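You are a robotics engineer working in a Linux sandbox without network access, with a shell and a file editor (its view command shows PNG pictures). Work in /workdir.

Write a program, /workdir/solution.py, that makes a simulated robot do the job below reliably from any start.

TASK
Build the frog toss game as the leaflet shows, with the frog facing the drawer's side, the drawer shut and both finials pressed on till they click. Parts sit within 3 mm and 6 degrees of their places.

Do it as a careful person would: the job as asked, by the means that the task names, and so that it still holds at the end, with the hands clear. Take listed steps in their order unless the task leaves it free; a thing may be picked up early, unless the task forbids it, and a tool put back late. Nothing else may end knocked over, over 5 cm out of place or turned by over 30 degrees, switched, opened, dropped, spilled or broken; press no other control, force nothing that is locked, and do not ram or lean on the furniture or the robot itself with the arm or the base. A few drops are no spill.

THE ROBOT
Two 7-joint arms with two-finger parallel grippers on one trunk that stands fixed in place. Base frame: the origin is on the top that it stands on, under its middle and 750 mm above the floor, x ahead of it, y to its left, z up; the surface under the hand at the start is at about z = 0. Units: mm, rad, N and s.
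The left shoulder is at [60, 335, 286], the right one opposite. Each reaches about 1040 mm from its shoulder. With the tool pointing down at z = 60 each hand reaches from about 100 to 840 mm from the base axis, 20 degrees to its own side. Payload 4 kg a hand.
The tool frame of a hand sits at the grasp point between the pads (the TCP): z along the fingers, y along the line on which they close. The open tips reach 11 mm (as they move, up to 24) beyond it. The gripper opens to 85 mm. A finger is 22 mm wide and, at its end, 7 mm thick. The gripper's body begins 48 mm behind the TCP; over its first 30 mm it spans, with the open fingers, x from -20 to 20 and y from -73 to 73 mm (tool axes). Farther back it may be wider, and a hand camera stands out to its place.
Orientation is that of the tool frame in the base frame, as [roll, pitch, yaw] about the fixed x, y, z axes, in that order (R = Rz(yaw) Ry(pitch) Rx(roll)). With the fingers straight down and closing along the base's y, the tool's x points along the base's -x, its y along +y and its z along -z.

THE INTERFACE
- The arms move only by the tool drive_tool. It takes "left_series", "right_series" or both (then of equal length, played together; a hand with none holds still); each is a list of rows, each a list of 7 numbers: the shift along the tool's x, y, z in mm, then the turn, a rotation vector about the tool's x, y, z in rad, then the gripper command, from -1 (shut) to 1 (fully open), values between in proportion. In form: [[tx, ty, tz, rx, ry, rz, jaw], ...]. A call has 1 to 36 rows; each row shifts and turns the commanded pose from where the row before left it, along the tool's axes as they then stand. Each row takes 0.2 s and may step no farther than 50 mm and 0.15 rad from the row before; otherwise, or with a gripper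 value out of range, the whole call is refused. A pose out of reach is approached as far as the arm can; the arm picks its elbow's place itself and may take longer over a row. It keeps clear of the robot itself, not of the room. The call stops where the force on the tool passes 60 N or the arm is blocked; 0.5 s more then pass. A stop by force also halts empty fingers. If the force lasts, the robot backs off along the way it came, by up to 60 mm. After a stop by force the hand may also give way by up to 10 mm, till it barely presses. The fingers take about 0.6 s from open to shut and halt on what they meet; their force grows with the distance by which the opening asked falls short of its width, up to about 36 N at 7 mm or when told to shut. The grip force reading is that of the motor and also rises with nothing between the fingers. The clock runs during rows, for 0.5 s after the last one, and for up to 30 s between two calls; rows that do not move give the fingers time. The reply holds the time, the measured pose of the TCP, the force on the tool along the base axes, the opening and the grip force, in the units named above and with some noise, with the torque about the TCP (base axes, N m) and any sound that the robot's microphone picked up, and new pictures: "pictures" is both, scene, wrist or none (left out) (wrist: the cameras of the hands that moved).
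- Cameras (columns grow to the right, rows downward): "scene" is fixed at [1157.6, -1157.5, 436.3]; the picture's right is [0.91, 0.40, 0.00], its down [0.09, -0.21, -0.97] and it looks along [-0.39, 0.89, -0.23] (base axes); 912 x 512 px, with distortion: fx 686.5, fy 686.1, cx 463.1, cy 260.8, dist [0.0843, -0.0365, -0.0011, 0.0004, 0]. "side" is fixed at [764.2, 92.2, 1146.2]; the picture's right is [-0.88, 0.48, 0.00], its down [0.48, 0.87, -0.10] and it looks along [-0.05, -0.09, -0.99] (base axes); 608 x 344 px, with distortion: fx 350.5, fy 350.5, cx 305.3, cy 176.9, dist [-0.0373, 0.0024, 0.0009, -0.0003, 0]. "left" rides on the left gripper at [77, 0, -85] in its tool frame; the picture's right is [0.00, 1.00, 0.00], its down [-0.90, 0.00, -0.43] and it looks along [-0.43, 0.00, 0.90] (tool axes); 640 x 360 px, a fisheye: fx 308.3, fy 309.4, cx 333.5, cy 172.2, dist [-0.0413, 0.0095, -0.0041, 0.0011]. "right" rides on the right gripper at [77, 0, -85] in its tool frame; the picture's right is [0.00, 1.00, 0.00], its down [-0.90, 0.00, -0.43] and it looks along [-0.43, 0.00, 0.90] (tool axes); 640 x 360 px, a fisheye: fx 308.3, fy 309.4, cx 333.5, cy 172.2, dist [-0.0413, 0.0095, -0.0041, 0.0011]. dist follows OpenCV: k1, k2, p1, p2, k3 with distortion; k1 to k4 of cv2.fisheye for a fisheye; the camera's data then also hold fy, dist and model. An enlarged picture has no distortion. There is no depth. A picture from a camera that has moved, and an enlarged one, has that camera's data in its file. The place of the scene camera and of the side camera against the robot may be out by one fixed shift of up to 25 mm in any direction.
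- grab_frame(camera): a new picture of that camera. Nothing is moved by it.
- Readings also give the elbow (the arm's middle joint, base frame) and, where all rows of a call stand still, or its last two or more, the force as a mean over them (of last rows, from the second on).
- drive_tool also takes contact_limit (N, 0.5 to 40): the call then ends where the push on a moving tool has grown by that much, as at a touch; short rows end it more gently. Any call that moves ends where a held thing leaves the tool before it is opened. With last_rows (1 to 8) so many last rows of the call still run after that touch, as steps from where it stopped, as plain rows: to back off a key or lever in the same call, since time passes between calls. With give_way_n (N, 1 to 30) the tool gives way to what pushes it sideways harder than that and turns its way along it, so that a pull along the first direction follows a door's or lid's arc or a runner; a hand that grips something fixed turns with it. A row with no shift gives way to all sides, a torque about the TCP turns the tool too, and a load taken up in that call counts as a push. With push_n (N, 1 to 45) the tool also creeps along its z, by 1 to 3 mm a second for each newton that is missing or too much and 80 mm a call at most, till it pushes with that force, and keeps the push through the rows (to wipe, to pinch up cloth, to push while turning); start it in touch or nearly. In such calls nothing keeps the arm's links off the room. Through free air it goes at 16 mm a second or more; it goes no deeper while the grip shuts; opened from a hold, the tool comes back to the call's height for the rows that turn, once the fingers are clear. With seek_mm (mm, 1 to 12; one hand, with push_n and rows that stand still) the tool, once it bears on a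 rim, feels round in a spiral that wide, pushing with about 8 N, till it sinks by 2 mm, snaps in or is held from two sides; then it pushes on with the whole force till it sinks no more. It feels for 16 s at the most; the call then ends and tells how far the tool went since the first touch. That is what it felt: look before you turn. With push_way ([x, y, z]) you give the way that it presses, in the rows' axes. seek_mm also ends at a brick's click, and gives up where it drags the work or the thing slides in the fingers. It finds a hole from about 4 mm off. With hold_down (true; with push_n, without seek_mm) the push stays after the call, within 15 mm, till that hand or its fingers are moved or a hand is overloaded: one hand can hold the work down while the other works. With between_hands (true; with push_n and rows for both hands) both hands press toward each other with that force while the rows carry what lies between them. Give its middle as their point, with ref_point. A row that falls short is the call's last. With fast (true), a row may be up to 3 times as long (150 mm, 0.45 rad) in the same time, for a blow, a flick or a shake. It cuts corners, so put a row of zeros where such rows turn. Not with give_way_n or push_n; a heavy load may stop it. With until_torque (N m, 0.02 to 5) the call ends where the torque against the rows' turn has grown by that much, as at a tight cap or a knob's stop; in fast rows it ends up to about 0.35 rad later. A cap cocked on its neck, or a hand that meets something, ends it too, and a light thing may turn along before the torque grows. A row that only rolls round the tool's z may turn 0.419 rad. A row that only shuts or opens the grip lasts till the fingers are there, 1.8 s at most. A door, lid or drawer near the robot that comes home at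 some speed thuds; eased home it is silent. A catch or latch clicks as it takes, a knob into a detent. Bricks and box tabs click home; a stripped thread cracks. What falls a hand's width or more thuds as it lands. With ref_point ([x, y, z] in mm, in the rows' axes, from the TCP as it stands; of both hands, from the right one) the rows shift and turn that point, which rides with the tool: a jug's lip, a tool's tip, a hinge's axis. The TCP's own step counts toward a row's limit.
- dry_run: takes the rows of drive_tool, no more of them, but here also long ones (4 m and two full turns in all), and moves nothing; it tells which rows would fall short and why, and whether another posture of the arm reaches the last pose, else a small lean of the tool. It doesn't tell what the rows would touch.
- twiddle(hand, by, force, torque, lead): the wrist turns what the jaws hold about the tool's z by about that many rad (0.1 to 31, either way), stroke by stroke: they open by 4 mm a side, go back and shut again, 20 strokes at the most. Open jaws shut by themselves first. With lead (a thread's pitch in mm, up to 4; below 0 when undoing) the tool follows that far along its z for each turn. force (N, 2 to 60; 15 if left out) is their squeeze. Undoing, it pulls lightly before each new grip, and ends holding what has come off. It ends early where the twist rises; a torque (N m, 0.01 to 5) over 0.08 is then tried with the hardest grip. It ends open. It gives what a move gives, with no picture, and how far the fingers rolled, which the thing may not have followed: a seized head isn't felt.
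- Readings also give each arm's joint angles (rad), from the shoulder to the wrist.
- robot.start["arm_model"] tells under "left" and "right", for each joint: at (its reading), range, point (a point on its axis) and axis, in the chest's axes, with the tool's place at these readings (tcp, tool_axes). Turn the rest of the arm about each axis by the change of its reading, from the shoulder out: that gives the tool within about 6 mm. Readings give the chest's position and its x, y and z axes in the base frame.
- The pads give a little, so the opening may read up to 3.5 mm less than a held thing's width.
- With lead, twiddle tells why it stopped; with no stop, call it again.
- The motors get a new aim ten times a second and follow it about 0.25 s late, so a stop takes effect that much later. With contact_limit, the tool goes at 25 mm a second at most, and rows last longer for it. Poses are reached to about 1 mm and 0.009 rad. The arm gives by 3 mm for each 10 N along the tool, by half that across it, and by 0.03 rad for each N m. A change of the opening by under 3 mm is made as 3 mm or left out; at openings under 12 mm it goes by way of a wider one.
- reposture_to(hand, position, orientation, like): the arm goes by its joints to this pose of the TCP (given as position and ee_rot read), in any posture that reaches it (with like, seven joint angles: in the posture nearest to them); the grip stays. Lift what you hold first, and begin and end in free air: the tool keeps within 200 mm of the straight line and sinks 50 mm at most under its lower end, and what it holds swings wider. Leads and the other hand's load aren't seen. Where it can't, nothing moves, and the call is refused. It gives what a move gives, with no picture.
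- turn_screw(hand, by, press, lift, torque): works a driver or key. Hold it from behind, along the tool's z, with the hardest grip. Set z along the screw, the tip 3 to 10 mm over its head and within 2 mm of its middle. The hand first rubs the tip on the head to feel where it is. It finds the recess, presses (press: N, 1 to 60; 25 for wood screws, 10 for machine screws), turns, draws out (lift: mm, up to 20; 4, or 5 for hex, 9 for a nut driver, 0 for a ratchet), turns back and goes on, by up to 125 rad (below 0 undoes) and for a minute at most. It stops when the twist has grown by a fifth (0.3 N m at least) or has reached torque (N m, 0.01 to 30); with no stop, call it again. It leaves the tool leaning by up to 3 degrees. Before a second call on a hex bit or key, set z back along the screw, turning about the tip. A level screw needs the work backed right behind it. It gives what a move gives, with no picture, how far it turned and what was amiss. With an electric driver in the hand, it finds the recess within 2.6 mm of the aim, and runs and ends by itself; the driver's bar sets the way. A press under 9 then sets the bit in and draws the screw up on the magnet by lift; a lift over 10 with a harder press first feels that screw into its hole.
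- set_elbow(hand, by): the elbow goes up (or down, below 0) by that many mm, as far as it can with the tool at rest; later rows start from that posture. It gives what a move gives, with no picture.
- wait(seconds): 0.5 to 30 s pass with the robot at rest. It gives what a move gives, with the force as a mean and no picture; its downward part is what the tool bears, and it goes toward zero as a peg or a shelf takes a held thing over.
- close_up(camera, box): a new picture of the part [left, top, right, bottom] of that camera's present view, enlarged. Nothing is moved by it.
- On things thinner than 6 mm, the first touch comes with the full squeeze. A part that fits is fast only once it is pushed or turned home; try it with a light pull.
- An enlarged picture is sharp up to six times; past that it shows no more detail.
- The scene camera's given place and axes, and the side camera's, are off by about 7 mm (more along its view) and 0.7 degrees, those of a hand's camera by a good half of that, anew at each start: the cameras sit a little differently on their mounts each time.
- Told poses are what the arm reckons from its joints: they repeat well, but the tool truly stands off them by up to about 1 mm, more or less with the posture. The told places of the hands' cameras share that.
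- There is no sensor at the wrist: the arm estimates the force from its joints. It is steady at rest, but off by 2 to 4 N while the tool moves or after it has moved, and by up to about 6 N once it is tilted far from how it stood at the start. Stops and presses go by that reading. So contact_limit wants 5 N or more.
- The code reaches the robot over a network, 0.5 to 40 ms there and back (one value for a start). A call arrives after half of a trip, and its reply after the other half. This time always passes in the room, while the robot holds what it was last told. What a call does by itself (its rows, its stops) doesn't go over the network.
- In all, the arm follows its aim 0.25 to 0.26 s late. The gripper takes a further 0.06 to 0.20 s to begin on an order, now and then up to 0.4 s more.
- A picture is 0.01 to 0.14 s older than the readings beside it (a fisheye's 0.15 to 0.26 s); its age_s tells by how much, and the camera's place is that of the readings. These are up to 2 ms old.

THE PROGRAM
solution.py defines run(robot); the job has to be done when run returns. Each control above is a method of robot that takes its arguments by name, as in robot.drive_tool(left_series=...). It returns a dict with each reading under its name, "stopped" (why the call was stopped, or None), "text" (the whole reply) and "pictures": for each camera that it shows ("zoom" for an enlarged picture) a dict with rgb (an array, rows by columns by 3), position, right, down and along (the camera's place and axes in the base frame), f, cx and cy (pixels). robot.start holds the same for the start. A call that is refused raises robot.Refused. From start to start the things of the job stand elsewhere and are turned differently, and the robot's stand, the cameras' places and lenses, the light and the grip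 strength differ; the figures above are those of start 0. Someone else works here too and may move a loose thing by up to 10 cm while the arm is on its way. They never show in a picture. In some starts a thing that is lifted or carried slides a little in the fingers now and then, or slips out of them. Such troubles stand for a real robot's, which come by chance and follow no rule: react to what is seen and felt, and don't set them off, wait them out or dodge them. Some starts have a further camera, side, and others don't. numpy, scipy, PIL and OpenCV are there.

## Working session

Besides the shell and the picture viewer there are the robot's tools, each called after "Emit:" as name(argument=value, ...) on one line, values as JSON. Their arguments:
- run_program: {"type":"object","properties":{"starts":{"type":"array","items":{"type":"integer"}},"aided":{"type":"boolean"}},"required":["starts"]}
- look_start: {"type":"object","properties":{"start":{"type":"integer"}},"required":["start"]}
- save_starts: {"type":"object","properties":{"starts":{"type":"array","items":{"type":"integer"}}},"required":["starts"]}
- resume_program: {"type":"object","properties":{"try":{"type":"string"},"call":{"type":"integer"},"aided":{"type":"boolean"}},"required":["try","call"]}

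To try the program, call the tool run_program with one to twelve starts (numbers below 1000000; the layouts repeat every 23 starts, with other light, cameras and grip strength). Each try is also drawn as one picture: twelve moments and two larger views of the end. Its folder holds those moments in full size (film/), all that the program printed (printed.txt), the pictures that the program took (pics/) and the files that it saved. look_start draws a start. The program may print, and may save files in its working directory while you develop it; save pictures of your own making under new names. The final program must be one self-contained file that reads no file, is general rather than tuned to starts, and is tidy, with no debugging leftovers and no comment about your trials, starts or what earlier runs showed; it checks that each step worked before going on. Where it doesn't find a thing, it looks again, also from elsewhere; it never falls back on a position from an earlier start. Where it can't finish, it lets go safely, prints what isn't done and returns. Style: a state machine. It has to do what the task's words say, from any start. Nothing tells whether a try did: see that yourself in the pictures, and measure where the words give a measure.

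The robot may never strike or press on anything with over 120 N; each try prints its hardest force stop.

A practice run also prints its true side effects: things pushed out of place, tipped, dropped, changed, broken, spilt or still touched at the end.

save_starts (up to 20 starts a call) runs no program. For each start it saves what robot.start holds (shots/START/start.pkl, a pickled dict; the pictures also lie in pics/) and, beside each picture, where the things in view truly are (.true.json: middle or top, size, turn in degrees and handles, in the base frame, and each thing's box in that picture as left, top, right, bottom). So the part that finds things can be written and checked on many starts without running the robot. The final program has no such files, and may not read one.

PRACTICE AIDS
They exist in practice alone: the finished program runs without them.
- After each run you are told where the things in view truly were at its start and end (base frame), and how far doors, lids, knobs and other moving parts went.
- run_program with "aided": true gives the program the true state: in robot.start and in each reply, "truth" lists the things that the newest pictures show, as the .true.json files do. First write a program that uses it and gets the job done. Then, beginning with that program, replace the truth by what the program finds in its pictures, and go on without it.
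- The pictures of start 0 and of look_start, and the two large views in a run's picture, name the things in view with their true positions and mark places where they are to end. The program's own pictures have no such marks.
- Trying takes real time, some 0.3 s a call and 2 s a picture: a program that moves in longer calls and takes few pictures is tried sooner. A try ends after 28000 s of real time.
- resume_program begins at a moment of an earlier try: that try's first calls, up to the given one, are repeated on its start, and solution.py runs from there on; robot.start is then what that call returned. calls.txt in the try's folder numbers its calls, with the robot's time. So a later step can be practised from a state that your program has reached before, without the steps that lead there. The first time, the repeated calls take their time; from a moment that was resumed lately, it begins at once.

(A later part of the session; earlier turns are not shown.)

```bash
cd /workdir; cat src/40_robot.py src/50_space.py
```

```text
# --------------------------------------------------------------------------------------
# The robot
# --------------------------------------------------------------------------------------

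UPPER_ARM, FOREARM, HAND = 420.8, 314.4, 309.5
DOWN = pose(np.diag([-1.0, 1.0, -1.0]))
OPEN = 85.0
ROW_MM, ROW_DEGREES = 48.0, 8.3


def finger_tip(width):
    """How far the finger tips reach beyond the tool's centre at this opening."""
    return np.sqrt(57.5 ** 2 - (width / 2 - 5.5) ** 2) - 33


class Gripper:
    """The hand's shape at one opening, with fine and coarse sets of spheres that cover it."""

    def __init__(self, width):
        inner, tip, knuckle = width / 2, finger_tip(width), -66 - 23 * width / OPEN

        def link(side, half_x, *joints):
            return Solid(np.vstack([corners(half_x, span(side, y - r, y + r), (z - r, z + r))
                                    for y, z, r in joints]), DARK)

        pads, links = [], []
        for s in SIDES:
            pads += [box(11, span(s, inner, inner + 7), (tip - 37.5, tip), DARK),
                     box(7.5, span(s, inner + 7, inner + 13.5), (tip - 42, tip - 6.5), DARK)]
            follower, coupler = (inner + 7.5, tip - 43.5, 5), (inner + 25.5, tip - 50, 5.5)
            links += [link(s, 14, follower, coupler), link(s, 14, coupler, (61, knuckle, 6)),
                      link(s, 14, (61, knuckle, 6), (30, -88, 6)), link(s, 19.5, follower, (13.2, -81, 5))]
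        body = [Solid(np.vstack([corners(16, 20, (-52, -48)), corners(20, 43, (-101, -84))]), DARK),
                box((-56, -30), 13, (-122, -84), DARK), lathe([(38, -145), (38, -101)], DARK, sides=10),
                box((-46, 70), 46, (-162, -144), DARK), lathe([(48, -HAND - 45), (48, -162)], WHITE, sides=10)]
        camera = [box((64, 100), 14, (-116, -82), DARK), box((30, 80), 14, (-144, -105), DARK)]
        self.shape, self.seen_from_own_camera = Shape(pads + links + body + camera, 1e3), Shape(pads + links, 1e3)
        self.fine = np.vstack([cover(pads, 4, 0), cover(links, 7, 2), cover(body[:4] + camera, 14, 5), wrist_spheres()])
        self.coarse = np.vstack([cover(pads + links, 24, 0), cover(body[:4] + camera, 30, 3), wrist_spheres()])


def cover(solids, spacing, radius):
    """Spheres (x, y, z, radius) along the edges of some solids."""
    points = [np.linspace(s.points[a], s.points[b], int(np.linalg.norm(s.points[a] - s.points[b]) / spacing) + 2)
              for s in solids for a, b in s.edges[:, :2]]
    points = np.vstack(points)
    points = points[np.unique(np.rint(points / (0.6 * spacing)), axis=0, return_index=True)[1]]
    return spheres_at(points, radius)


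def wrist_spheres():
    return np.array([(0, 0, z, 56.0) for z in (-195, -235, -275, -HAND)])


@functools.lru_cache(maxsize=None)
def gripper(width):
    return Gripper(width)


def shoulder_of(side):
    return np.array([60.0, 330.0 * side, 286.0])


def posture(side, T, swivel=-12.0):
    """For tool poses (..., 4, 4): joint angles with the elbow up, the elbow's place, and the
    margin in rad that the joints have left. The upper arm has to lean forward, or the shoulder may turn over."""
    R, shoulder = T[..., :3, :3], shoulder_of(side)
    line = T[..., :3, 3] - HAND * R[..., 2] - shoulder
    reach, ahead = np.linalg.norm(line, axis=-1), unit(line)
    up = unit(EZ - ahead * ahead[..., 2:])
    bulge = np.cos(np.radians(swivel)) * up + side * np.sin(np.radians(swivel)) * np.cross(up, ahead)
    foot = np.minimum((UPPER_ARM ** 2 - FOREARM ** 2 + reach ** 2) / (2 * reach), UPPER_ARM)[..., None]
    upper = foot * ahead + np.sqrt(UPPER_ARM ** 2 - foot ** 2) * bulge
    fore, hinge = unit(line - upper), np.cross(bulge, ahead)
    wrist = np.stack([np.cross(hinge, fore), hinge, fore], -2) @ (R * [-1, -1, 1])
    level = unit(np.cross(EZ, upper))
    q = np.stack([-side * np.arctan2(upper[..., 1], upper[..., 0]), np.arccos(upper[..., 2] / UPPER_ARM),
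                  side * np.arctan2((np.cross(level, hinge) * unit(upper)).sum(-1), (level * hinge).sum(-1)),
                  np.arccos(np.clip((unit(upper) * fore).sum(-1), -1, 1)),
                  side * np.arctan2(wrist[..., 1, 2], wrist[..., 0, 2]), np.arccos(np.clip(wrist[..., 2, 2], -1, 1)),
                  side * np.arctan2(wrist[..., 2, 1], -wrist[..., 2, 0])], -1)
    forward = np.arccos(ahead[..., 2]) - np.arccos(foot[..., 0] / UPPER_ARM)
    margin = np.min([(722 - reach) / 100, 2.45 - q[..., 3], 2.4 - np.abs(q[..., 4]), q[..., 5] - 0.2, 1.98 - q[..., 5],
                     2.9 - np.abs(q[..., 6]), (upper[..., 2] - 20) / 100, forward - 0.13], axis=0)
    return q, shoulder + upper, margin


def sweep(A, B, shares, whole_turns=0):
    """Tool poses on the straight way from A to B; the tool may roll the long way round."""
    lean = aligning(A[:3, 2], B[:3, 2])
    left = (lean @ A)[:3, :3].T @ B[:3, :3]
    roll = np.arctan2(left[1, 0], left[0, 0]) + 2 * np.pi * whole_turns
    shares = np.asarray(shares, float)[:, None]
    poses = np.tile(np.eye(4), (len(shares), 1, 1))
    poses[:, :3, :3] = (Rotation.from_rotvec(shares * rotvec(lean)).as_matrix() @ A[:3, :3]
                        @ Rotation.from_rotvec(shares * roll * EZ).as_matrix())
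    poses[:, :3, 3] = A[:3, 3] + shares * (B[:3, 3] - A[:3, 3])
    return poses


class Leg:
    """A straight stretch of the tool's way."""

    def __init__(self, A, B, whole_turns=0):
        self.A, self.B, self.whole_turns = A, B, whole_turns
        self.mm = np.linalg.norm(B[:3, 3] - A[:3, 3])
        steps = self.at(np.linspace(0, 1, 9))
        self.degrees = 8 * max(apart(steps[k], steps[k + 1])[1] for k in (0, 4, 7))
        self.rows = max(self.mm / ROW_MM, self.degrees / ROW_DEGREES)

    def at(self, shares):
        return sweep(self.A, self.B, shares, self.whole_turns)

    def samples(self, mm, degrees):
        return self.at(np.linspace(0, 1, int(max(self.mm / mm, self.degrees / degrees)) + 2))

    def steps(self, speed=1.0):
        """The poses at the ends of its rows, slow at both ends."""
        for count in itertools.count(1):
            k = np.arange(count)
            pace = np.minimum(1, np.minimum(k + 0.8, count - k - 0.4) / 1.7)
            if pace.sum() * speed >= self.rows:
                return list(self.at(np.cumsum(pace) / pace.sum()))


class Arm:
    """One arm: what it was told, what it reads, its camera, and what it holds."""

    def __init__(self, robot, name, side):
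        self.robot, self.name, self.side = robot, name, side
        self.read(robot.start)
        self.aim, self.opening = self.T, OPEN
        picture = robot.start["pictures"][name]
        self.lens, self.camera = Lens(picture), inv(self.T) @ told_pose(picture)
        self.mount = Joint(np.eye(4), 4.0, 0.5)
        self.load = self.grip = self.held_width = self.stopped = None
        self.clicked = False

    def read(self, reply):
        reading = lambda key: np.array(reply[f"{self.name}_{key}"], float)
        self.T = pose(Rotation.from_euler("xyz", reading("ee_rot")).as_matrix(), reading("position"))
        self.joints, self.elbow = reading("joint angles"), reading("elbow")
        self.force, self.width = reading("ft_force"), float(reading("gripper_width"))

    @property
    def gripper(self):
        return gripper(int(round(np.clip(self.width, 0, OPEN))))

    @property
    def eye(self):
        """The camera's pose in the tool's frame."""
        return self.camera @ self.mount.T

    def rows(self, poses):
        jaw, rows = float(np.clip(2 * self.opening / OPEN - 1, -1, 1)), []
        for A, B in zip([self.aim] + poses, poses):
            step = inv(A) @ B
            rows.append([*map(float, step[:3, 3]), *map(float, rotvec(step)), jaw])
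        return rows

    def arrived(self, reply, poses):
        """Takes in the reply to rows that were to lead through these poses."""
        self.read(reply)
        mm, degrees = apart(poses[-1], self.T)
        lost = reply["stopped"] or mm > 12 or degrees > 4
        self.aim = self.T if lost else poses[-1]
        if self.load:
            self.load.T = self.T @ self.grip
        return not lost

    def follow(self, poses, **options):
        """Leads the tool through the poses; tells whether it got to the end."""
        for k in range(0, len(poses), 36):
            some = poses[k:k + 36]
            reply = self.robot.drive_tool(**{f"{self.name}_series": self.rows(some)}, **options)
            self.clicked |= "snap" in reply["text"] or "click" in reply["text"]
            self.stopped = reply["stopped"]
            if not self.arrived(reply, some):
                return False
        return True

    def can_follow(self, legs):
        """Asks the robot whether its joints allow this way."""
        poses = [T for leg in legs for T in leg.steps()]
        if not poses:
            return True
        reply = self.robot.dry_run(**{f"{self.name}_series": self.rows(poses[::-(len(poses) // 36 + 1)][::-1])})
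        if "short" in reply["text"]: log("dry", reply["text"][:130])  # dev
        return "short" not in reply["text"]

    def straight(self, goal, speed=1.0, rest=0, **options):
        return self.follow(Leg(self.aim, goal).steps(speed) + [goal] * rest, **options)

    def creep(self, goal, row_mm, limit, rest=0):
        """Goes straight to the goal in short rows, but stops where it meets a push of this many N."""
        return self.follow(list(Leg(self.aim, goal).samples(row_mm, row_mm / 2)[1:]) + [goal] * rest, contact_limit=limit)

    def press(self, force):
        """Pushes straight down with this many N for two seconds."""
        self.follow([self.aim] * 10, push_n=force, push_way=list(map(float, -self.T[2, :3])))
        self.aim = self.T

    def resettle(self):
        """At rest in free air: lets what the arm reads correct the reckoning of what it was told."""
        mm, degrees = apart(self.aim, self.T)
        log("resettle", self.name, (self.T - self.aim)[:3, 3], round(degrees, 2), "q", self.joints, "elbow", (self.elbow - posture(self.side, self.T)[1]).round())  # dev
        self.aim = between(self.aim, self.T, 0.8 if mm > 1.2 or degrees > 0.5 else 0.2)

    def reposture(self):
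        """Keeps the tool where it is, and takes the posture with the elbow up."""
        self.read(self.robot.reposture_to(hand=self.name, position=list(self.T[:3, 3]), like=list(posture(self.side, self.T)[0]),
                                          orientation=list(Rotation.from_matrix(self.T[:3, :3]).as_euler("xyz"))))
        self.aim = self.T

    def set_opening(self, width):
        self.opening = width
        return self.follow([self.aim])

    def view(self, picture, wobble=None, others=()):
        """A view from this hand's camera; the wobble stands for what the arm doesn't know of its pose."""
        tool = self.T
        wobble = wobble or Joint(np.eye(4), 0.5, 0.06)
        view = View(picture, [tool, wobble, self.camera, self.mount],
                    [Body(self.gripper.seen_from_own_camera, tool)] + [Body(a.gripper.shape, a.T) for a in others])
        view.arm, view.tool, view.wobble = self, tool, wobble
        return view

    def zoom(self, point, size):
        """An enlarged picture of about this many mm round a point, or None if that is out of view."""
        local = apply(inv(self.T @ self.eye), point)
        middle = self.lens.project(local)
        half = np.clip(self.lens.f[0] * np.arctan(size / 2 / np.linalg.norm(local)), 53, self.lens.size[1] / 2 - 1)
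        rim = np.array([66, 0])     # the fisheye's corners can't be enlarged
        if not self.lens.inside(middle, rim - half / 2):
            return None
        middle = np.clip(middle, rim + half, self.lens.size - rim - half)
        frame = [int(round(v)) for v in (*(middle - half), *(middle + half))]
        picture = self.robot.close_up(camera=self.name, box=frame)["pictures"]["zoom"]
        if picture["f"] < 250: log("WIDE zoom", frame, picture["f"])  # dev
        return picture


# --------------------------------------------------------------------------------------
# Free space: clear ways for a hand, and places from which its camera sees a thing
# --------------------------------------------------------------------------------------

def spheres_at(points, radius=0.0):
    return np.c_[points, np.full(len(points), float(radius))]


def spread(poses, spheres):
    """The spheres (x, y, z, radius) of a frame at each of its poses, in one list."""
    poses = np.asarray(poses).reshape(-1, 4, 4)
    centres = np.einsum("kij,nj->kni", poses[:, :3, :3], spheres[:, :3]) + poses[:, None, :3, 3]
    return np.c_[centres.reshape(-1, 3), np.tile(spheres[:, 3], len(poses))]


def gaps(spheres, bodies, enough, table=True):
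    """How far each sphere is from the bodies and the table, up to enough."""
    centres, radii = spheres[:, :3], spheres[:, 3]
    result = np.minimum(centres[:, 2] - radii, enough) if table else np.full(len(spheres), float(enough))
    for body in bodies:
        local, shape = apply(inv(body.T), centres), body.shape
        near = np.flatnonzero(np.maximum(shape.low - local, local - shape.high).max(1) < radii + enough)
        if len(near):
            distance = shape.clearance(local[near], radii[near].max() + enough)
            result[near] = np.minimum(result[near], distance - radii[near])
    return result


def limb_spheres(elbow, T):
    wrist = T[..., :3, 3] - HAND * T[..., :3, 2]
    return spheres_at(np.linspace(wrist, elbow, 6).reshape(-1, 3), 60)


class Space:
    """What one arm has to keep clear of: the table, the things on it and the other arm."""

    def __init__(self, arm, other, bodies):
        self.arm = arm
        self.bodies = [b for b in bodies if b is not arm.load]
        self.other_hand = [Body(other.gripper.shape, other.T)] + ([other.load] if other.load else [])
        self.other_limb = limb_spheres(other.elbow, other.T)
        self.spheres = arm.gripper.coarse
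        if arm.load:
            self.spheres = np.vstack([self.spheres, spread(arm.grip, cover(arm.load.shape.solids, 14, 0))])
        self.least = np.minimum((-0.12, 150, 20, 30), self.leeway(arm.aim[None]) - (0.02, 4, 2, 2))

    def leeway(self, poses):
        """The margin of the joints, and the gaps from arm to arm, from arm to things and to the other hand."""
        _, elbows, slack = posture(self.arm.side, poses)
        spheres, limb = spread(poses, self.spheres), limb_spheres(elbows, poses)
        large = np.vstack([spheres[spheres[:, 3] > 30], limb])
        return np.array([slack.min(), np.linalg.norm(large[:, None, :3] - self.other_limb[None, :, :3], axis=-1).min(),
                         gaps(limb, self.bodies, 25).min(), gaps(np.vstack([spheres, limb]), self.other_hand, 35, table=False).min()])

    def clear(self, poses, margins):
        """Whether the hand and its load keep these margins at these poses, and the arm can take them."""
        poses = np.asarray(poses).reshape(-1, 4, 4)
        joints, _, slack = posture(self.arm.side, poses)
        if slack.min() < self.least[0] or np.abs(np.diff(joints[:, 4:], axis=0)).max(initial=0) > 1.0:
            return False
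        wanted = np.repeat(np.broadcast_to(margins, len(poses)), len(self.spheres))
        return (gaps(spread(poses, self.spheres), self.bodies, wanted.max() + 1) >= wanted).all() and (self.leeway(poses) > self.least).all()

    def raised(self, T, height):
        """The pose at another height, as far nearer to the shoulder or farther from it as the arm needs."""
        T = moved(T, (height - T[2, 3]) * EZ)
        line = T[:3, 3] - HAND * T[:3, 2] - shoulder_of(self.arm.side)
        level = np.hypot(line[0], line[1])
        nearest = 50 + np.sqrt(max(FOREARM ** 2 - (UPPER_ARM - line[2]) ** 2, 0))
        farthest = np.sqrt(max(705 ** 2 - line[2] ** 2, 1)) - 0.5 * max(line[2] - 330, 0)
        return moved(T, (np.clip(level, nearest, farthest) - level) * unit(line * [1, 1, 0]))

    def leg(self, A, B):
        """The straight leg from A to B that keeps the wrist within its range."""
        roll = posture(self.arm.side, np.array([A, B]))[0][:, 6]
        short = Leg(A, B)
        steps = posture(self.arm.side, short.samples(60, 30))[0][:, 6]
        wraps = round((np.unwrap(steps)[-1] - roll[1]) / (2 * np.pi))
        return Leg(A, B, -self.arm.side * wraps) if wraps else short

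    def route(self, goal):
        """The legs of a clear way to the goal, or None."""
        start = self.arm.aim
        level = max(start[2, 3], goal[2, 3])
        ways = [[]]
        for height in level + np.array([0, 45, 90, 140, 200, 260]):
            if height < 430:
                up, over = self.raised(start, height), self.raised(goal, height)
                ways += [[over], [up], [up, over]]
        home = moved(turn(EZ, 120 * self.arm.side) @ DOWN, (470, 300 * self.arm.side, 360))
        ways.append([self.raised(start, max(level, 330)), home, self.raised(goal, max(level, 330))])
        for stops in ways:
            stops = [start] + stops + [goal]
            legs = [self.leg(A, B) for A, B in zip(stops, stops[1:]) if max(apart(A, B)) > 0.01]
            if all(self.leg_is_clear(leg, start, goal) for leg in legs) and self.arm.can_follow(legs):
                return legs
        return None

    def leg_is_clear(self, leg, start, goal):
        poses = leg.samples(22, 9)
        from_end = np.min([np.linalg.norm(poses[:, :3, 3] - T[:3, 3], axis=1)
                           + 60 * np.linalg.norm(poses[:, :3, :3] - T[:3, :3], axis=(1, 2)) for T in (start, goal)], axis=0)
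        return self.clear(poses, np.clip(0.3 * from_end - 3, -3, 22))

    def vantages(self, point, distances, elevations, near=None):
        """Tool poses whose camera looks at the point, with their lines of sight and a cost in seconds."""
        arm, near = self.arm, self.arm.aim if near is None else near
        azimuth, elevation, distance, yaw = (g.ravel() for g in np.meshgrid(
            np.radians(np.arange(0, 360, 20)), np.radians(elevations), distances, np.arange(0, 360, 24)))
        sight = -np.c_[np.cos(azimuth) * np.cos(elevation), np.sin(azimuth) * np.cos(elevation), np.sin(elevation)]
        level = Rotation.from_euler("z", yaw + heading(near), degrees=True).as_matrix() @ DOWN[:3, :3]
        local = np.einsum("kji,kj->ki", level, sight)
        forward = np.clip(np.arctan2(-local[:, 0], local[:, 2]), *np.radians([8, 21]))
        aside = np.clip(np.arcsin(local[:, 1]), *np.radians([-32, 32]))
        usable = np.c_[-np.sin(forward) * np.cos(aside), np.sin(aside), np.cos(forward) * np.cos(aside)]
        axis = np.cross(usable, local)
        lean = np.arcsin(np.linalg.norm(axis, axis=1))
        poses = np.tile(np.eye(4), (len(sight), 1, 1))
        poses[:, :3, :3] = level @ Rotation.from_rotvec(unit(axis) * lean[:, None]).as_matrix()
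        poses[:, :3, 3] = point - sight * distance[:, None] - poses[:, :3, :3] @ arm.camera[:3, 3]
        joints, _, slack = posture(arm.side, poses)
        roll = np.abs(joints[:, 6] - posture(arm.side, near)[0][6]) + np.linalg.norm(poses[:, :3, 2] - near[:3, 2], axis=1) / 2
        seconds = np.maximum(np.linalg.norm(poses[:, :3, 3] - near[:3, 3], axis=1) / 230, roll / 0.7)
        keep = (slack > 0.05) & (lean < np.radians(48)) & ((usable * local).sum(1) > 0)
        crossing = np.maximum(-arm.side * (poses[:, 1, 3] - HAND * poses[:, 1, 2]) + 60, 0) / 60
        return poses[keep], sight[keep], (seconds + lean + crossing)[keep]

    def seen_share(self, T, points, hidden_by):
        """The share of the points that the camera sees with the tool at T."""
        origin = (T @ self.arm.camera)[:3, 3]
        distance = cast(origin, unit(points - origin), hidden_by + self.other_hand)[0]
        return np.mean(distance > np.linalg.norm(points - origin, axis=1) - 3)
```

```bash
cd /workdir; cat dev/lg.sh; cat dev/hook.py; for r in runs/023_*; do echo "== $r $(tail -1 $r/calls.txt | cut -c1-60)"; grep -h SETBACK $r/log.txt | cut -c1-110 | head -12; done
```

```text
#!/bin/bash
# lg.sh RUNPREFIX FROMCALL TOCALL [extra exclude regex]
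f=$(ls -d /workdir/runs/$1*|head -1)/log.txt
awk -v a=$2 -v b=$3 '{match($0,/#[0-9]+/); n=substr($0,RSTART+1,RLENGTH-1)+0; if(n>=a&&n<=b) print}' $f | grep -Ev "resettle|\] zoom|STATE (choose|grasp|lift|check_grip|insert|release|line_up|carry|approach|plan_step)${4:+|$4}" | sed -E 's/ +/ /g; s/\[ /[/g; s/ \]/]/g; s/np.int64//g; s/array//g' | cut -c1-${W:-220}


# ---- development only ----
import time as _time, pickle as _pickle
np.set_printoptions(precision=2, suppress=True, linewidth=170)
_log = open("log.txt", "w")
_clock = [0.0, 0]
def log(*a):
    print(f"[{_clock[0]:6.1f} #{_clock[1]}]", *a, file=_log, flush=True)
class Spy:
    def __init__(self, robot):
        self._r = robot; self.start = robot.start; self.Refused = robot.Refused; self.truth = {}; self.n = 0
    def __getattr__(self, name):
        f = getattr(self._r, name)
        def call(**k):
            r = f(**k); _clock[1] += 1
            _clock[0] = r.get("clock", _clock[0])
            if r.get("stopped"): log("STOP", name, r["stopped"])
            extra = [l for l in r["text"].split("\n") if not l.startswith(("left_", "right_", "chest", "clock")) and "joints allow" not in l and l.strip()]
            if extra and name not in ("close_up", "grab_frame", "dry_run") and not r.get("stopped"): log("TEXT", name, " | ".join(extra)[:300])
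            elif extra and r.get("stopped") and len(extra) > 1: log("TEXT", name, " | ".join(extra[1:])[:300])
            return r
        return call
def show(T): return f'{T[:3,3]} head {heading(T):.1f} tilt {angle(T[:3,2],EZ):.1f}'
def off(j): o=j.offset; return np.r_[o[:3],np.degrees(o[3:])]
import os as _os
_os.makedirs('snaps',exist_ok=True); _os.makedirs('states',exist_ok=True)
def snap(tag,views,bodies,others):
    ims=[]
    for view in views:
        im=view.rgb[...,::-1].copy()
        for k,b in enumerate(bodies):
            e=Edges(view,b,[b.T],list(bodies)+list(others),1.0,most=300)
            if e.count:
                for p in view.project(apply(b.T,e.marks)): cv2.circle(im,(int(round(p[0]*4)),int(round(p[1]*4))),5,(255,0,255) if k==0 else (0,255,255),-1,cv2.LINE_AA,2)
        ims.append(cv2.resize(im,(int(im.shape[1]*520/im.shape[0]),520),interpolation=cv2.INTER_AREA))
    if ims: cv2.imwrite(f'snaps/{_clock[1]:04d}_{tag}.jpg',np.hstack(ims))
class _P(_pickle.Pickler):
    def persistent_id(self,o):
        if isinstance(o,Spy): return ('robot',)
        if isinstance(o,Shape):
            for n,s in SHAPES.items():
                if s is o: return ('shape',n)
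        if isinstance(o,type) and o.__name__ in ('Builder','Scene','Arm','Body','Shape','Solid','Step','Plan','Joint','Lens','Lump','View'): return ('class',o.__name__)
def checkpoint(b,state):
    if state.__name__ in ('choose','carry','put_down','push_finial','recover','line_up','finish','inspect','grasp'):
        with open(f'states/{_clock[1]:04d}_{state.__name__}.pkl','wb') as f: _P(f).dump((b,state.__name__,list(_clock)))
def restore(robot,path):
    class U(_pickle.Unpickler):
        def persistent_load(self,p): return robot if p[0]=='robot' else SHAPES[p[1]] if p[0]=='shape' else globals()[p[1]]
    b,name,c=U(open(path,'rb')).load(); _clock[:]=c
    return b,name
== runs/023_start10 922 880.5 s close_up
[ 298.4 #230] SETBACK the bridge isn't where it was
[ 524.6 #499] SETBACK it wasn't found
[ 688.1 #685] SETBACK it wasn't found
[ 880.5 #922] SETBACK it wasn't found
== runs/023_start11 592 959.2 s drive_tool
[ 650.3 #498] SETBACK no grasp was found
[ 673.3 #507] SETBACK no grasp was found
[ 703.9 #516] SETBACK no grasp was found
[ 734.6 #525] SETBACK no grasp was found
[ 765.2 #534] SETBACK no grasp was found
[ 795.9 #543] SETBACK no grasp was found
[ 826.4 #552] SETBACK no grasp was found
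[ 856.9 #561] SETBACK no grasp was found
[ 887.4 #570] SETBACK no grasp was found
[ 917.9 #579] SETBACK no grasp was found
[ 948.5 #588] SETBACK no grasp was found
== runs/023_start12 492 570.3 s drive_tool
[ 407.7 #333] SETBACK it wasn't found
[ 483.6 #410] SETBACK it wasn't found
[ 562.7 #488] SETBACK it wasn't found
== runs/023_start13 428 392.1 s drive_tool
[ 187.2 #148] SETBACK the cabinet isn't where it was
[ 341.7 #353] SETBACK the right hand has no clear way
[ 346.3 #360] SETBACK the right hand has no clear way
[ 350.8 #367] SETBACK the right hand has no clear way
[ 355.1 #374] SETBACK the right hand has no clear way
[ 359.6 #381] SETBACK the right hand has no clear way
[ 364.0 #388] SETBACK the right hand has no clear way
[ 368.5 #395] SETBACK the right hand has no clear way
[ 373.4 #402] SETBACK the right hand has no clear way
[ 378.1 #409] SETBACK the right hand has no clear way
[ 382.6 #416] SETBACK the right hand has no clear way
[ 387.4 #422] SETBACK the right hand has no clear way
== runs/023_start14 609 789.3 s drive_tool
[ 333.6 #261] SETBACK the bridge didn't go in
[ 505.6 #397] SETBACK the short post didn't go in
== runs/023_start16 650 993.3 s drive_tool
[ 631.5 #480] SETBACK the cabinet isn't where it was
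[ 665.4 #496] SETBACK the cabinet isn't where it was
[ 699.9 #512] SETBACK the cabinet isn't where it was
[ 734.3 #528] SETBACK the cabinet isn't where it was
[ 768.6 #544] SETBACK the cabinet isn't where it was
[ 802.9 #560] SETBACK the cabinet isn't where it was
[ 837.4 #576] SETBACK the cabinet isn't where it was
[ 872.1 #592] SETBACK the cabinet isn't where it was
[ 906.6 #608] SETBACK the cabinet isn't where it was
[ 941.2 #624] SETBACK the cabinet isn't where it was
[ 975.7 #640] SETBACK the cabinet isn't where it was
== runs/023_start21 710 987.3 s drive_tool
[ 694.3 #525] SETBACK the cabinet isn't where it was
[ 728.0 #541] SETBACK the cabinet isn't where it was
[ 739.5 #546] SETBACK the right arm was stopped on its way: stopped in row 12 (right hand): the held thing lef
[ 762.1 #572] SETBACK the finial slipped out of the fingers
[ 782.6 #586] SETBACK the cabinet isn't where it was
[ 797.6 #594] SETBACK an arm was stopped while it looked over the table
[ 818.7 #619] SETBACK the finial slipped out of the fingers
[ 899.9 #656] SETBACK the cabinet isn't where it was
[ 934.0 #672] SETBACK the cabinet isn't where it was
[ 956.0 #681] SETBACK an arm was stopped while it looked over the table
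[ 976.7 #706] SETBACK the finial slipped out of the fingers
== runs/023_start22 752 1089.9 s drive_tool
[ 404.3 #313] SETBACK the tall post didn't go in
[ 415.6 #328] SETBACK the tall post didn't go in
[ 426.8 #343] SETBACK the tall post didn't go in
[ 604.8 #472] SETBACK the back board didn't go in
[ 774.9 #593] SETBACK the cabinet isn't where it was
[ 808.9 #609] SETBACK the cabinet isn't where it was
[ 843.7 #625] SETBACK the cabinet isn't where it was
[ 868.5 #634] SETBACK an arm was stopped while it looked over the table
[ 890.5 #659] SETBACK the finial slipped out of the fingers
[ 913.7 #673] SETBACK the cabinet isn't where it was
[ 949.7 #689] SETBACK the cabinet isn't where it was
[ 985.8 #705] SETBACK the cabinet isn't where it was
== runs/023_start23 758 918.3 s grab_frame
[ 124.8 #95] SETBACK the cabinet didn't get to its place: stopped in row 25 (right hand): the held thing left 
[ 131.5 #98] SETBACK the cabinet slipped out of the fingers
[ 170.0 #115] SETBACK the fingers missed the cabinet
[ 326.9 #215] SETBACK the fingers missed the wheel
[ 428.0 #305] SETBACK the bridge didn't go in
[ 657.3 #481] SETBACK the front rail didn't come up: stopped in row 8 (left hand): the held thing left the too
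[ 673.0 #498] SETBACK the front rail slipped out of the fingers
[ 756.8 #583] SETBACK it wasn't found
[ 836.3 #669] SETBACK it wasn't found
[ 918.3 #758] SETBACK it wasn't found
== runs/023_start27 730 727.9 s drive_tool
[ 392.4 #357] SETBACK it wasn't found
[ 544.0 #536] SETBACK it wasn't found
[ 721.5 #726] SETBACK it wasn't found
== runs/023_start28 65 117.7 s drive_tool
[  12.1 #5] SETBACK an arm was stopped while it looked over the table
[  22.5 #10] SETBACK an arm was stopped while it looked over the table
[  32.7 #15] SETBACK an arm was stopped while it looked over the table
[  42.9 #20] SETBACK an arm was stopped while it looked over the table
[  53.0 #25] SETBACK an arm was stopped while it looked over the table
[  63.2 #30] SETBACK an arm was stopped while it looked over the table
[  73.3 #35] SETBACK an arm was stopped while it looked over the table
[  83.5 #40] SETBACK an arm was stopped while it looked over the table
[  93.6 #45] SETBACK an arm was stopped while it looked over the table
[ 103.8 #50] SETBACK an arm was stopped while it looked over the table
[ 114.0 #55] SETBACK an arm was stopped while it looked over the table
== runs/023_start7 635 1022.8 s drive_tool
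[ 600.5 #461] SETBACK the side fence didn't go in
[ 632.5 #481] SETBACK the side fence didn't go in
[ 661.2 #498] SETBACK the side fence didn't go in
[ 716.3 #541] SETBACK no grasp was found
[ 739.0 #550] SETBACK no grasp was found
[ 769.1 #559] SETBACK no grasp was found
[ 799.4 #568] SETBACK no grasp was found
[ 829.5 #577] SETBACK no grasp was found
[ 860.2 #586] SETBACK no grasp was found
[ 890.7 #595] SETBACK no grasp was found
[ 921.2 #604] SETBACK no grasp was found
[ 951.7 #613] SETBACK no grasp was found
```

```bash
cd /workdir; W=200 dev/lg.sh 023_start10 160 232; sed -n 168,180p runs/023_start10/calls.txt; ls runs/023_start10/snaps | tr '\n' ' '; ls runs/023_start10/film
```

```text
[218.6 #160] inserted [0.15 0.38 0.62] [-0.5 0. 2.]
[218.6 #162] grip frog 2 [0.79] [0.84 0.81 0.] [0.24 -0.12 0.07 1.06 -0.42 -0.06] wob [0.04 0.27 -0.04] [-0.17 -0.74 -0.15] aim [0.15 0.38 1.62]
[218.6 #162] short 0.56 [0.23 0.35 0.56] 0.6
[223.6 #167] check frog 2 0.78 [0.01 0.22 0.18] [0.27 0.06]
[223.6 #167] plan ('right', 'wheel', ([0., 0., 10.]), (3), 19, 19, 'lean', 6, 0) 0.0 286 1
[227.7 #170] standoff wheel 0.71 [-0.83 -1.09 0.02] 6.3
[232.9 #173] grasp True 3.2 3 [0.38 0.86 -1.32] [1.8 -0.6 0.4]
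[235.6 #174] TEXT drive_tool heard: thud, thud, thud
[235.6 #175] grip wheel 1 [0.95] [0.95] [-0.25 -0.28 2.36 0.04 1.08 -0.01] wob [0. 0. 0.] aim [0.1 -0.04 0.82]
[245.6 #182] watch [0.7 -0.26 -0.67] [0.99 -0.17 0.01]
[245.6 #184] grip wheel 2 [0.83] [0.89 0.87 0.84 0.83] [0.53 -0.26 0.03 -0.15 -0.36 0.01] wob [0.24 0.01 0.33] [0.63 -0.44 -0.09] aim [-0.34 0.05 0.54]
[245.6 #184] line up [-0.21 -0.34 -18.65] 1.56
[248.0 #187] grip wheel 2 [0.78] [0.88 0.87 0.85 0.84] [0.7 -0.34 0.13 -0.64 -0.38 -0.08] wob [0.27 -0.06 0.4] [0.55 -0.6 -0.38] aim [-0.09 -0.26 0.66]
[248.0 #187] line up [-0.01 -0.06 -0.49] 0.64
[249.4 #188] entry [0.2 -0.42 0.49] [-0.4 0.3 0.2]
[251.5 #189] entered [0.3 -0.22 -0.01] [-0.4 0.1 1.]
[252.2 #190] inserted [0.5 -0.12 0.59] [-0.6 0.3 1.2]
[252.2 #192] grip wheel 2 [0.86] [0.91 0.89 0.83 0.84] [0.8 -0.4 0.03 -0.49 -0.78 0.16] wob [0.18 -0.08 0.23] [0.36 -0.57 -0.36] aim [0.5 -0.12 1.59]
[252.2 #192] short 0.86 [-0.17 -0.36 0.86] 0.48
[256.7 #197] check wheel 2 0.9 [-0.11 -0.58 0.7] [0.92 14.81]
[256.7 #197] plan ('right', 'bridge', ([0., 0., 34.]), (12), 28, 28, 'lean', 0, 0) 0.0 3699 1
[262.2 #200] standoff bridge 0.97 [-2.96 -0.41 -0.16] 0.3
[267.4 #203] grasp True 11.9 12 [0.32 -0.45 -1.28] [-0.2 0.7 0.2]
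[270.1 #205] grip bridge 1 [0.93] [0.93] [0. -0.47 4.14 -0.15 -2.03 0.45] wob [0. 0. 0.] aim [0.85 0.05 0.58]
[282.5 #212] watch [-0.81 -0.3 -0.5] [0.99 -0.16 -0.]
[282.5 #214] grip bridge 2 [0.83] [0.84 0.93 0.91 0.82 0.94] [0.39 -0.49 0.91 0.03 -0.68 0.65] wob [-0.12 -0.21 0.13] [0.2 -0.39 -0.85] aim [0.19 0.08 0.44]
[282.5 #214] line up [-0.13 -1.19 -19.66] 1.23
[285.0 #217] grip bridge 2 [0.78] [0.8 0.94 0.92 0.84 0.93] [0.34 -0.46 1.03 0.11 -0.64 0.66] wob [-0.12 -0.12 0.41] [0.04 -0.34 -0.52] aim [-0.71 0.29 1.04]
[285.0 #217] line up [0.41 -0.51 -0.63] 0.21
[286.6 #218] entry [0.01 0.21 0.43] [-1.5 0.3 -1.5]
[288.7 #219] entered [-0.29 0.02 0.43] [-0.2 0.1 -0.1]
[289.4 #220] inserted [-0.29 0.02 -0.57] [-0.3 0.1 -0.5]
[289.4 #222] grip bridge 2 [0.86] [0.87 0.93 0.94 0.85 0.94] [0.2 -0.5 1. 0.16 -0.08 0.65] wob [-0.16 -0.16 -0.02] [0.05 -0.39 -0.69] aim [-0.29 0.02 0.43]
[289.4 #222] short -0.09 [0.11 0.4 -0.09] 0.67
[294.6 #227] check bridge 2 0.86 [0.12 0.26 -0.26] [0.36 0.52]
[294.6 #227] plan ('right', 'bridge', ([0., 0., 34.]), (12), 28, 28, 'lean', 1, 0) 0.0 1737 1
[298.4 #230] standoff bridge 0.09 [-2.21 -0.54 0.05] 0.2
[298.4 #230] SETBACK the bridge isn't where it was
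[298.4 #230] STATE look_again bridge
168 224.2 s dry_run
169 227.7 s drive_tool
170 227.7 s close_up
171 228.6 s drive_tool
172 231.8 s drive_tool
173 232.9 s drive_tool
174 235.6 s drive_tool
175 235.6 s close_up
176 235.7 s dry_run
177 238.8 s drive_tool
178 238.8 s dry_run
179 241.9 s drive_tool
180 242.1 s dry_run
0031_found.jpg 0046_found.jpg 0055_found.jpg 0064_found.jpg 0073_found.jpg 0082_found.jpg 0085_standoff.jpg 0105_standoff.jpg 0110_grip.jpg 0117_grip.jpg 0120_grip.jpg 0125_grip.jpg 0130_check.jpg 0140_check.jpg 0143_standoff.jpg 0148_grip.jpg 0154_grip.jpg 0157_grip.jpg 0162_grip.jpg 0167_check.jpg 0170_standoff.jpg 0175_grip.jpg 0184_grip.jpg 0187_grip.jpg 0192_grip.jpg 0197_check.jpg 0200_standoff.jpg 0205_grip.jpg 0214_grip.jpg 0217_grip.jpg 0222_grip.jpg 0227_check.jpg 0230_standoff.jpg 0289_found.jpg 00_0s.png
01_41s.png
02_71s.png
03_107s.png
04_161s.png
05_205s.png
06_295s.png
07_365s.png
08_507s.png
09_700s.png
10_779s.png
11_880s.png
```

```bash
cd /workdir; cat dev/sn.py; python3 dev/sn.py 023_start10 170 175 200 230; grep -n "^10\b\|start 10\|layout 10" alltruth.txt | head -3
```

```text
import sys,glob,cv2,numpy as np
# sn.py RUNDIRGLOB n1 n2 ... -> view/a.png (stack of snaps)
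run=glob.glob(f'/workdir/runs/{sys.argv[1]}*')[0]
ims=[cv2.imread(f) for n in sys.argv[2:] for f in sorted(glob.glob(f'{run}/snaps/{int(n):04d}_*'))]
rows=[];row=[]
for im in ims:
    if row and sum(i.shape[1] for i in row)+im.shape[1]>1600: rows.append(row);row=[]
    row.append(im)
rows.append(row)
W=max(sum(i.shape[1] for i in r) for r in rows)
out=np.vstack([np.hstack(r+[np.zeros((r[0].shape[0],W-sum(i.shape[1] for i in r),3),np.uint8)]) for r in rows])
cv2.imwrite('/workdir/view/a.png',out)
```

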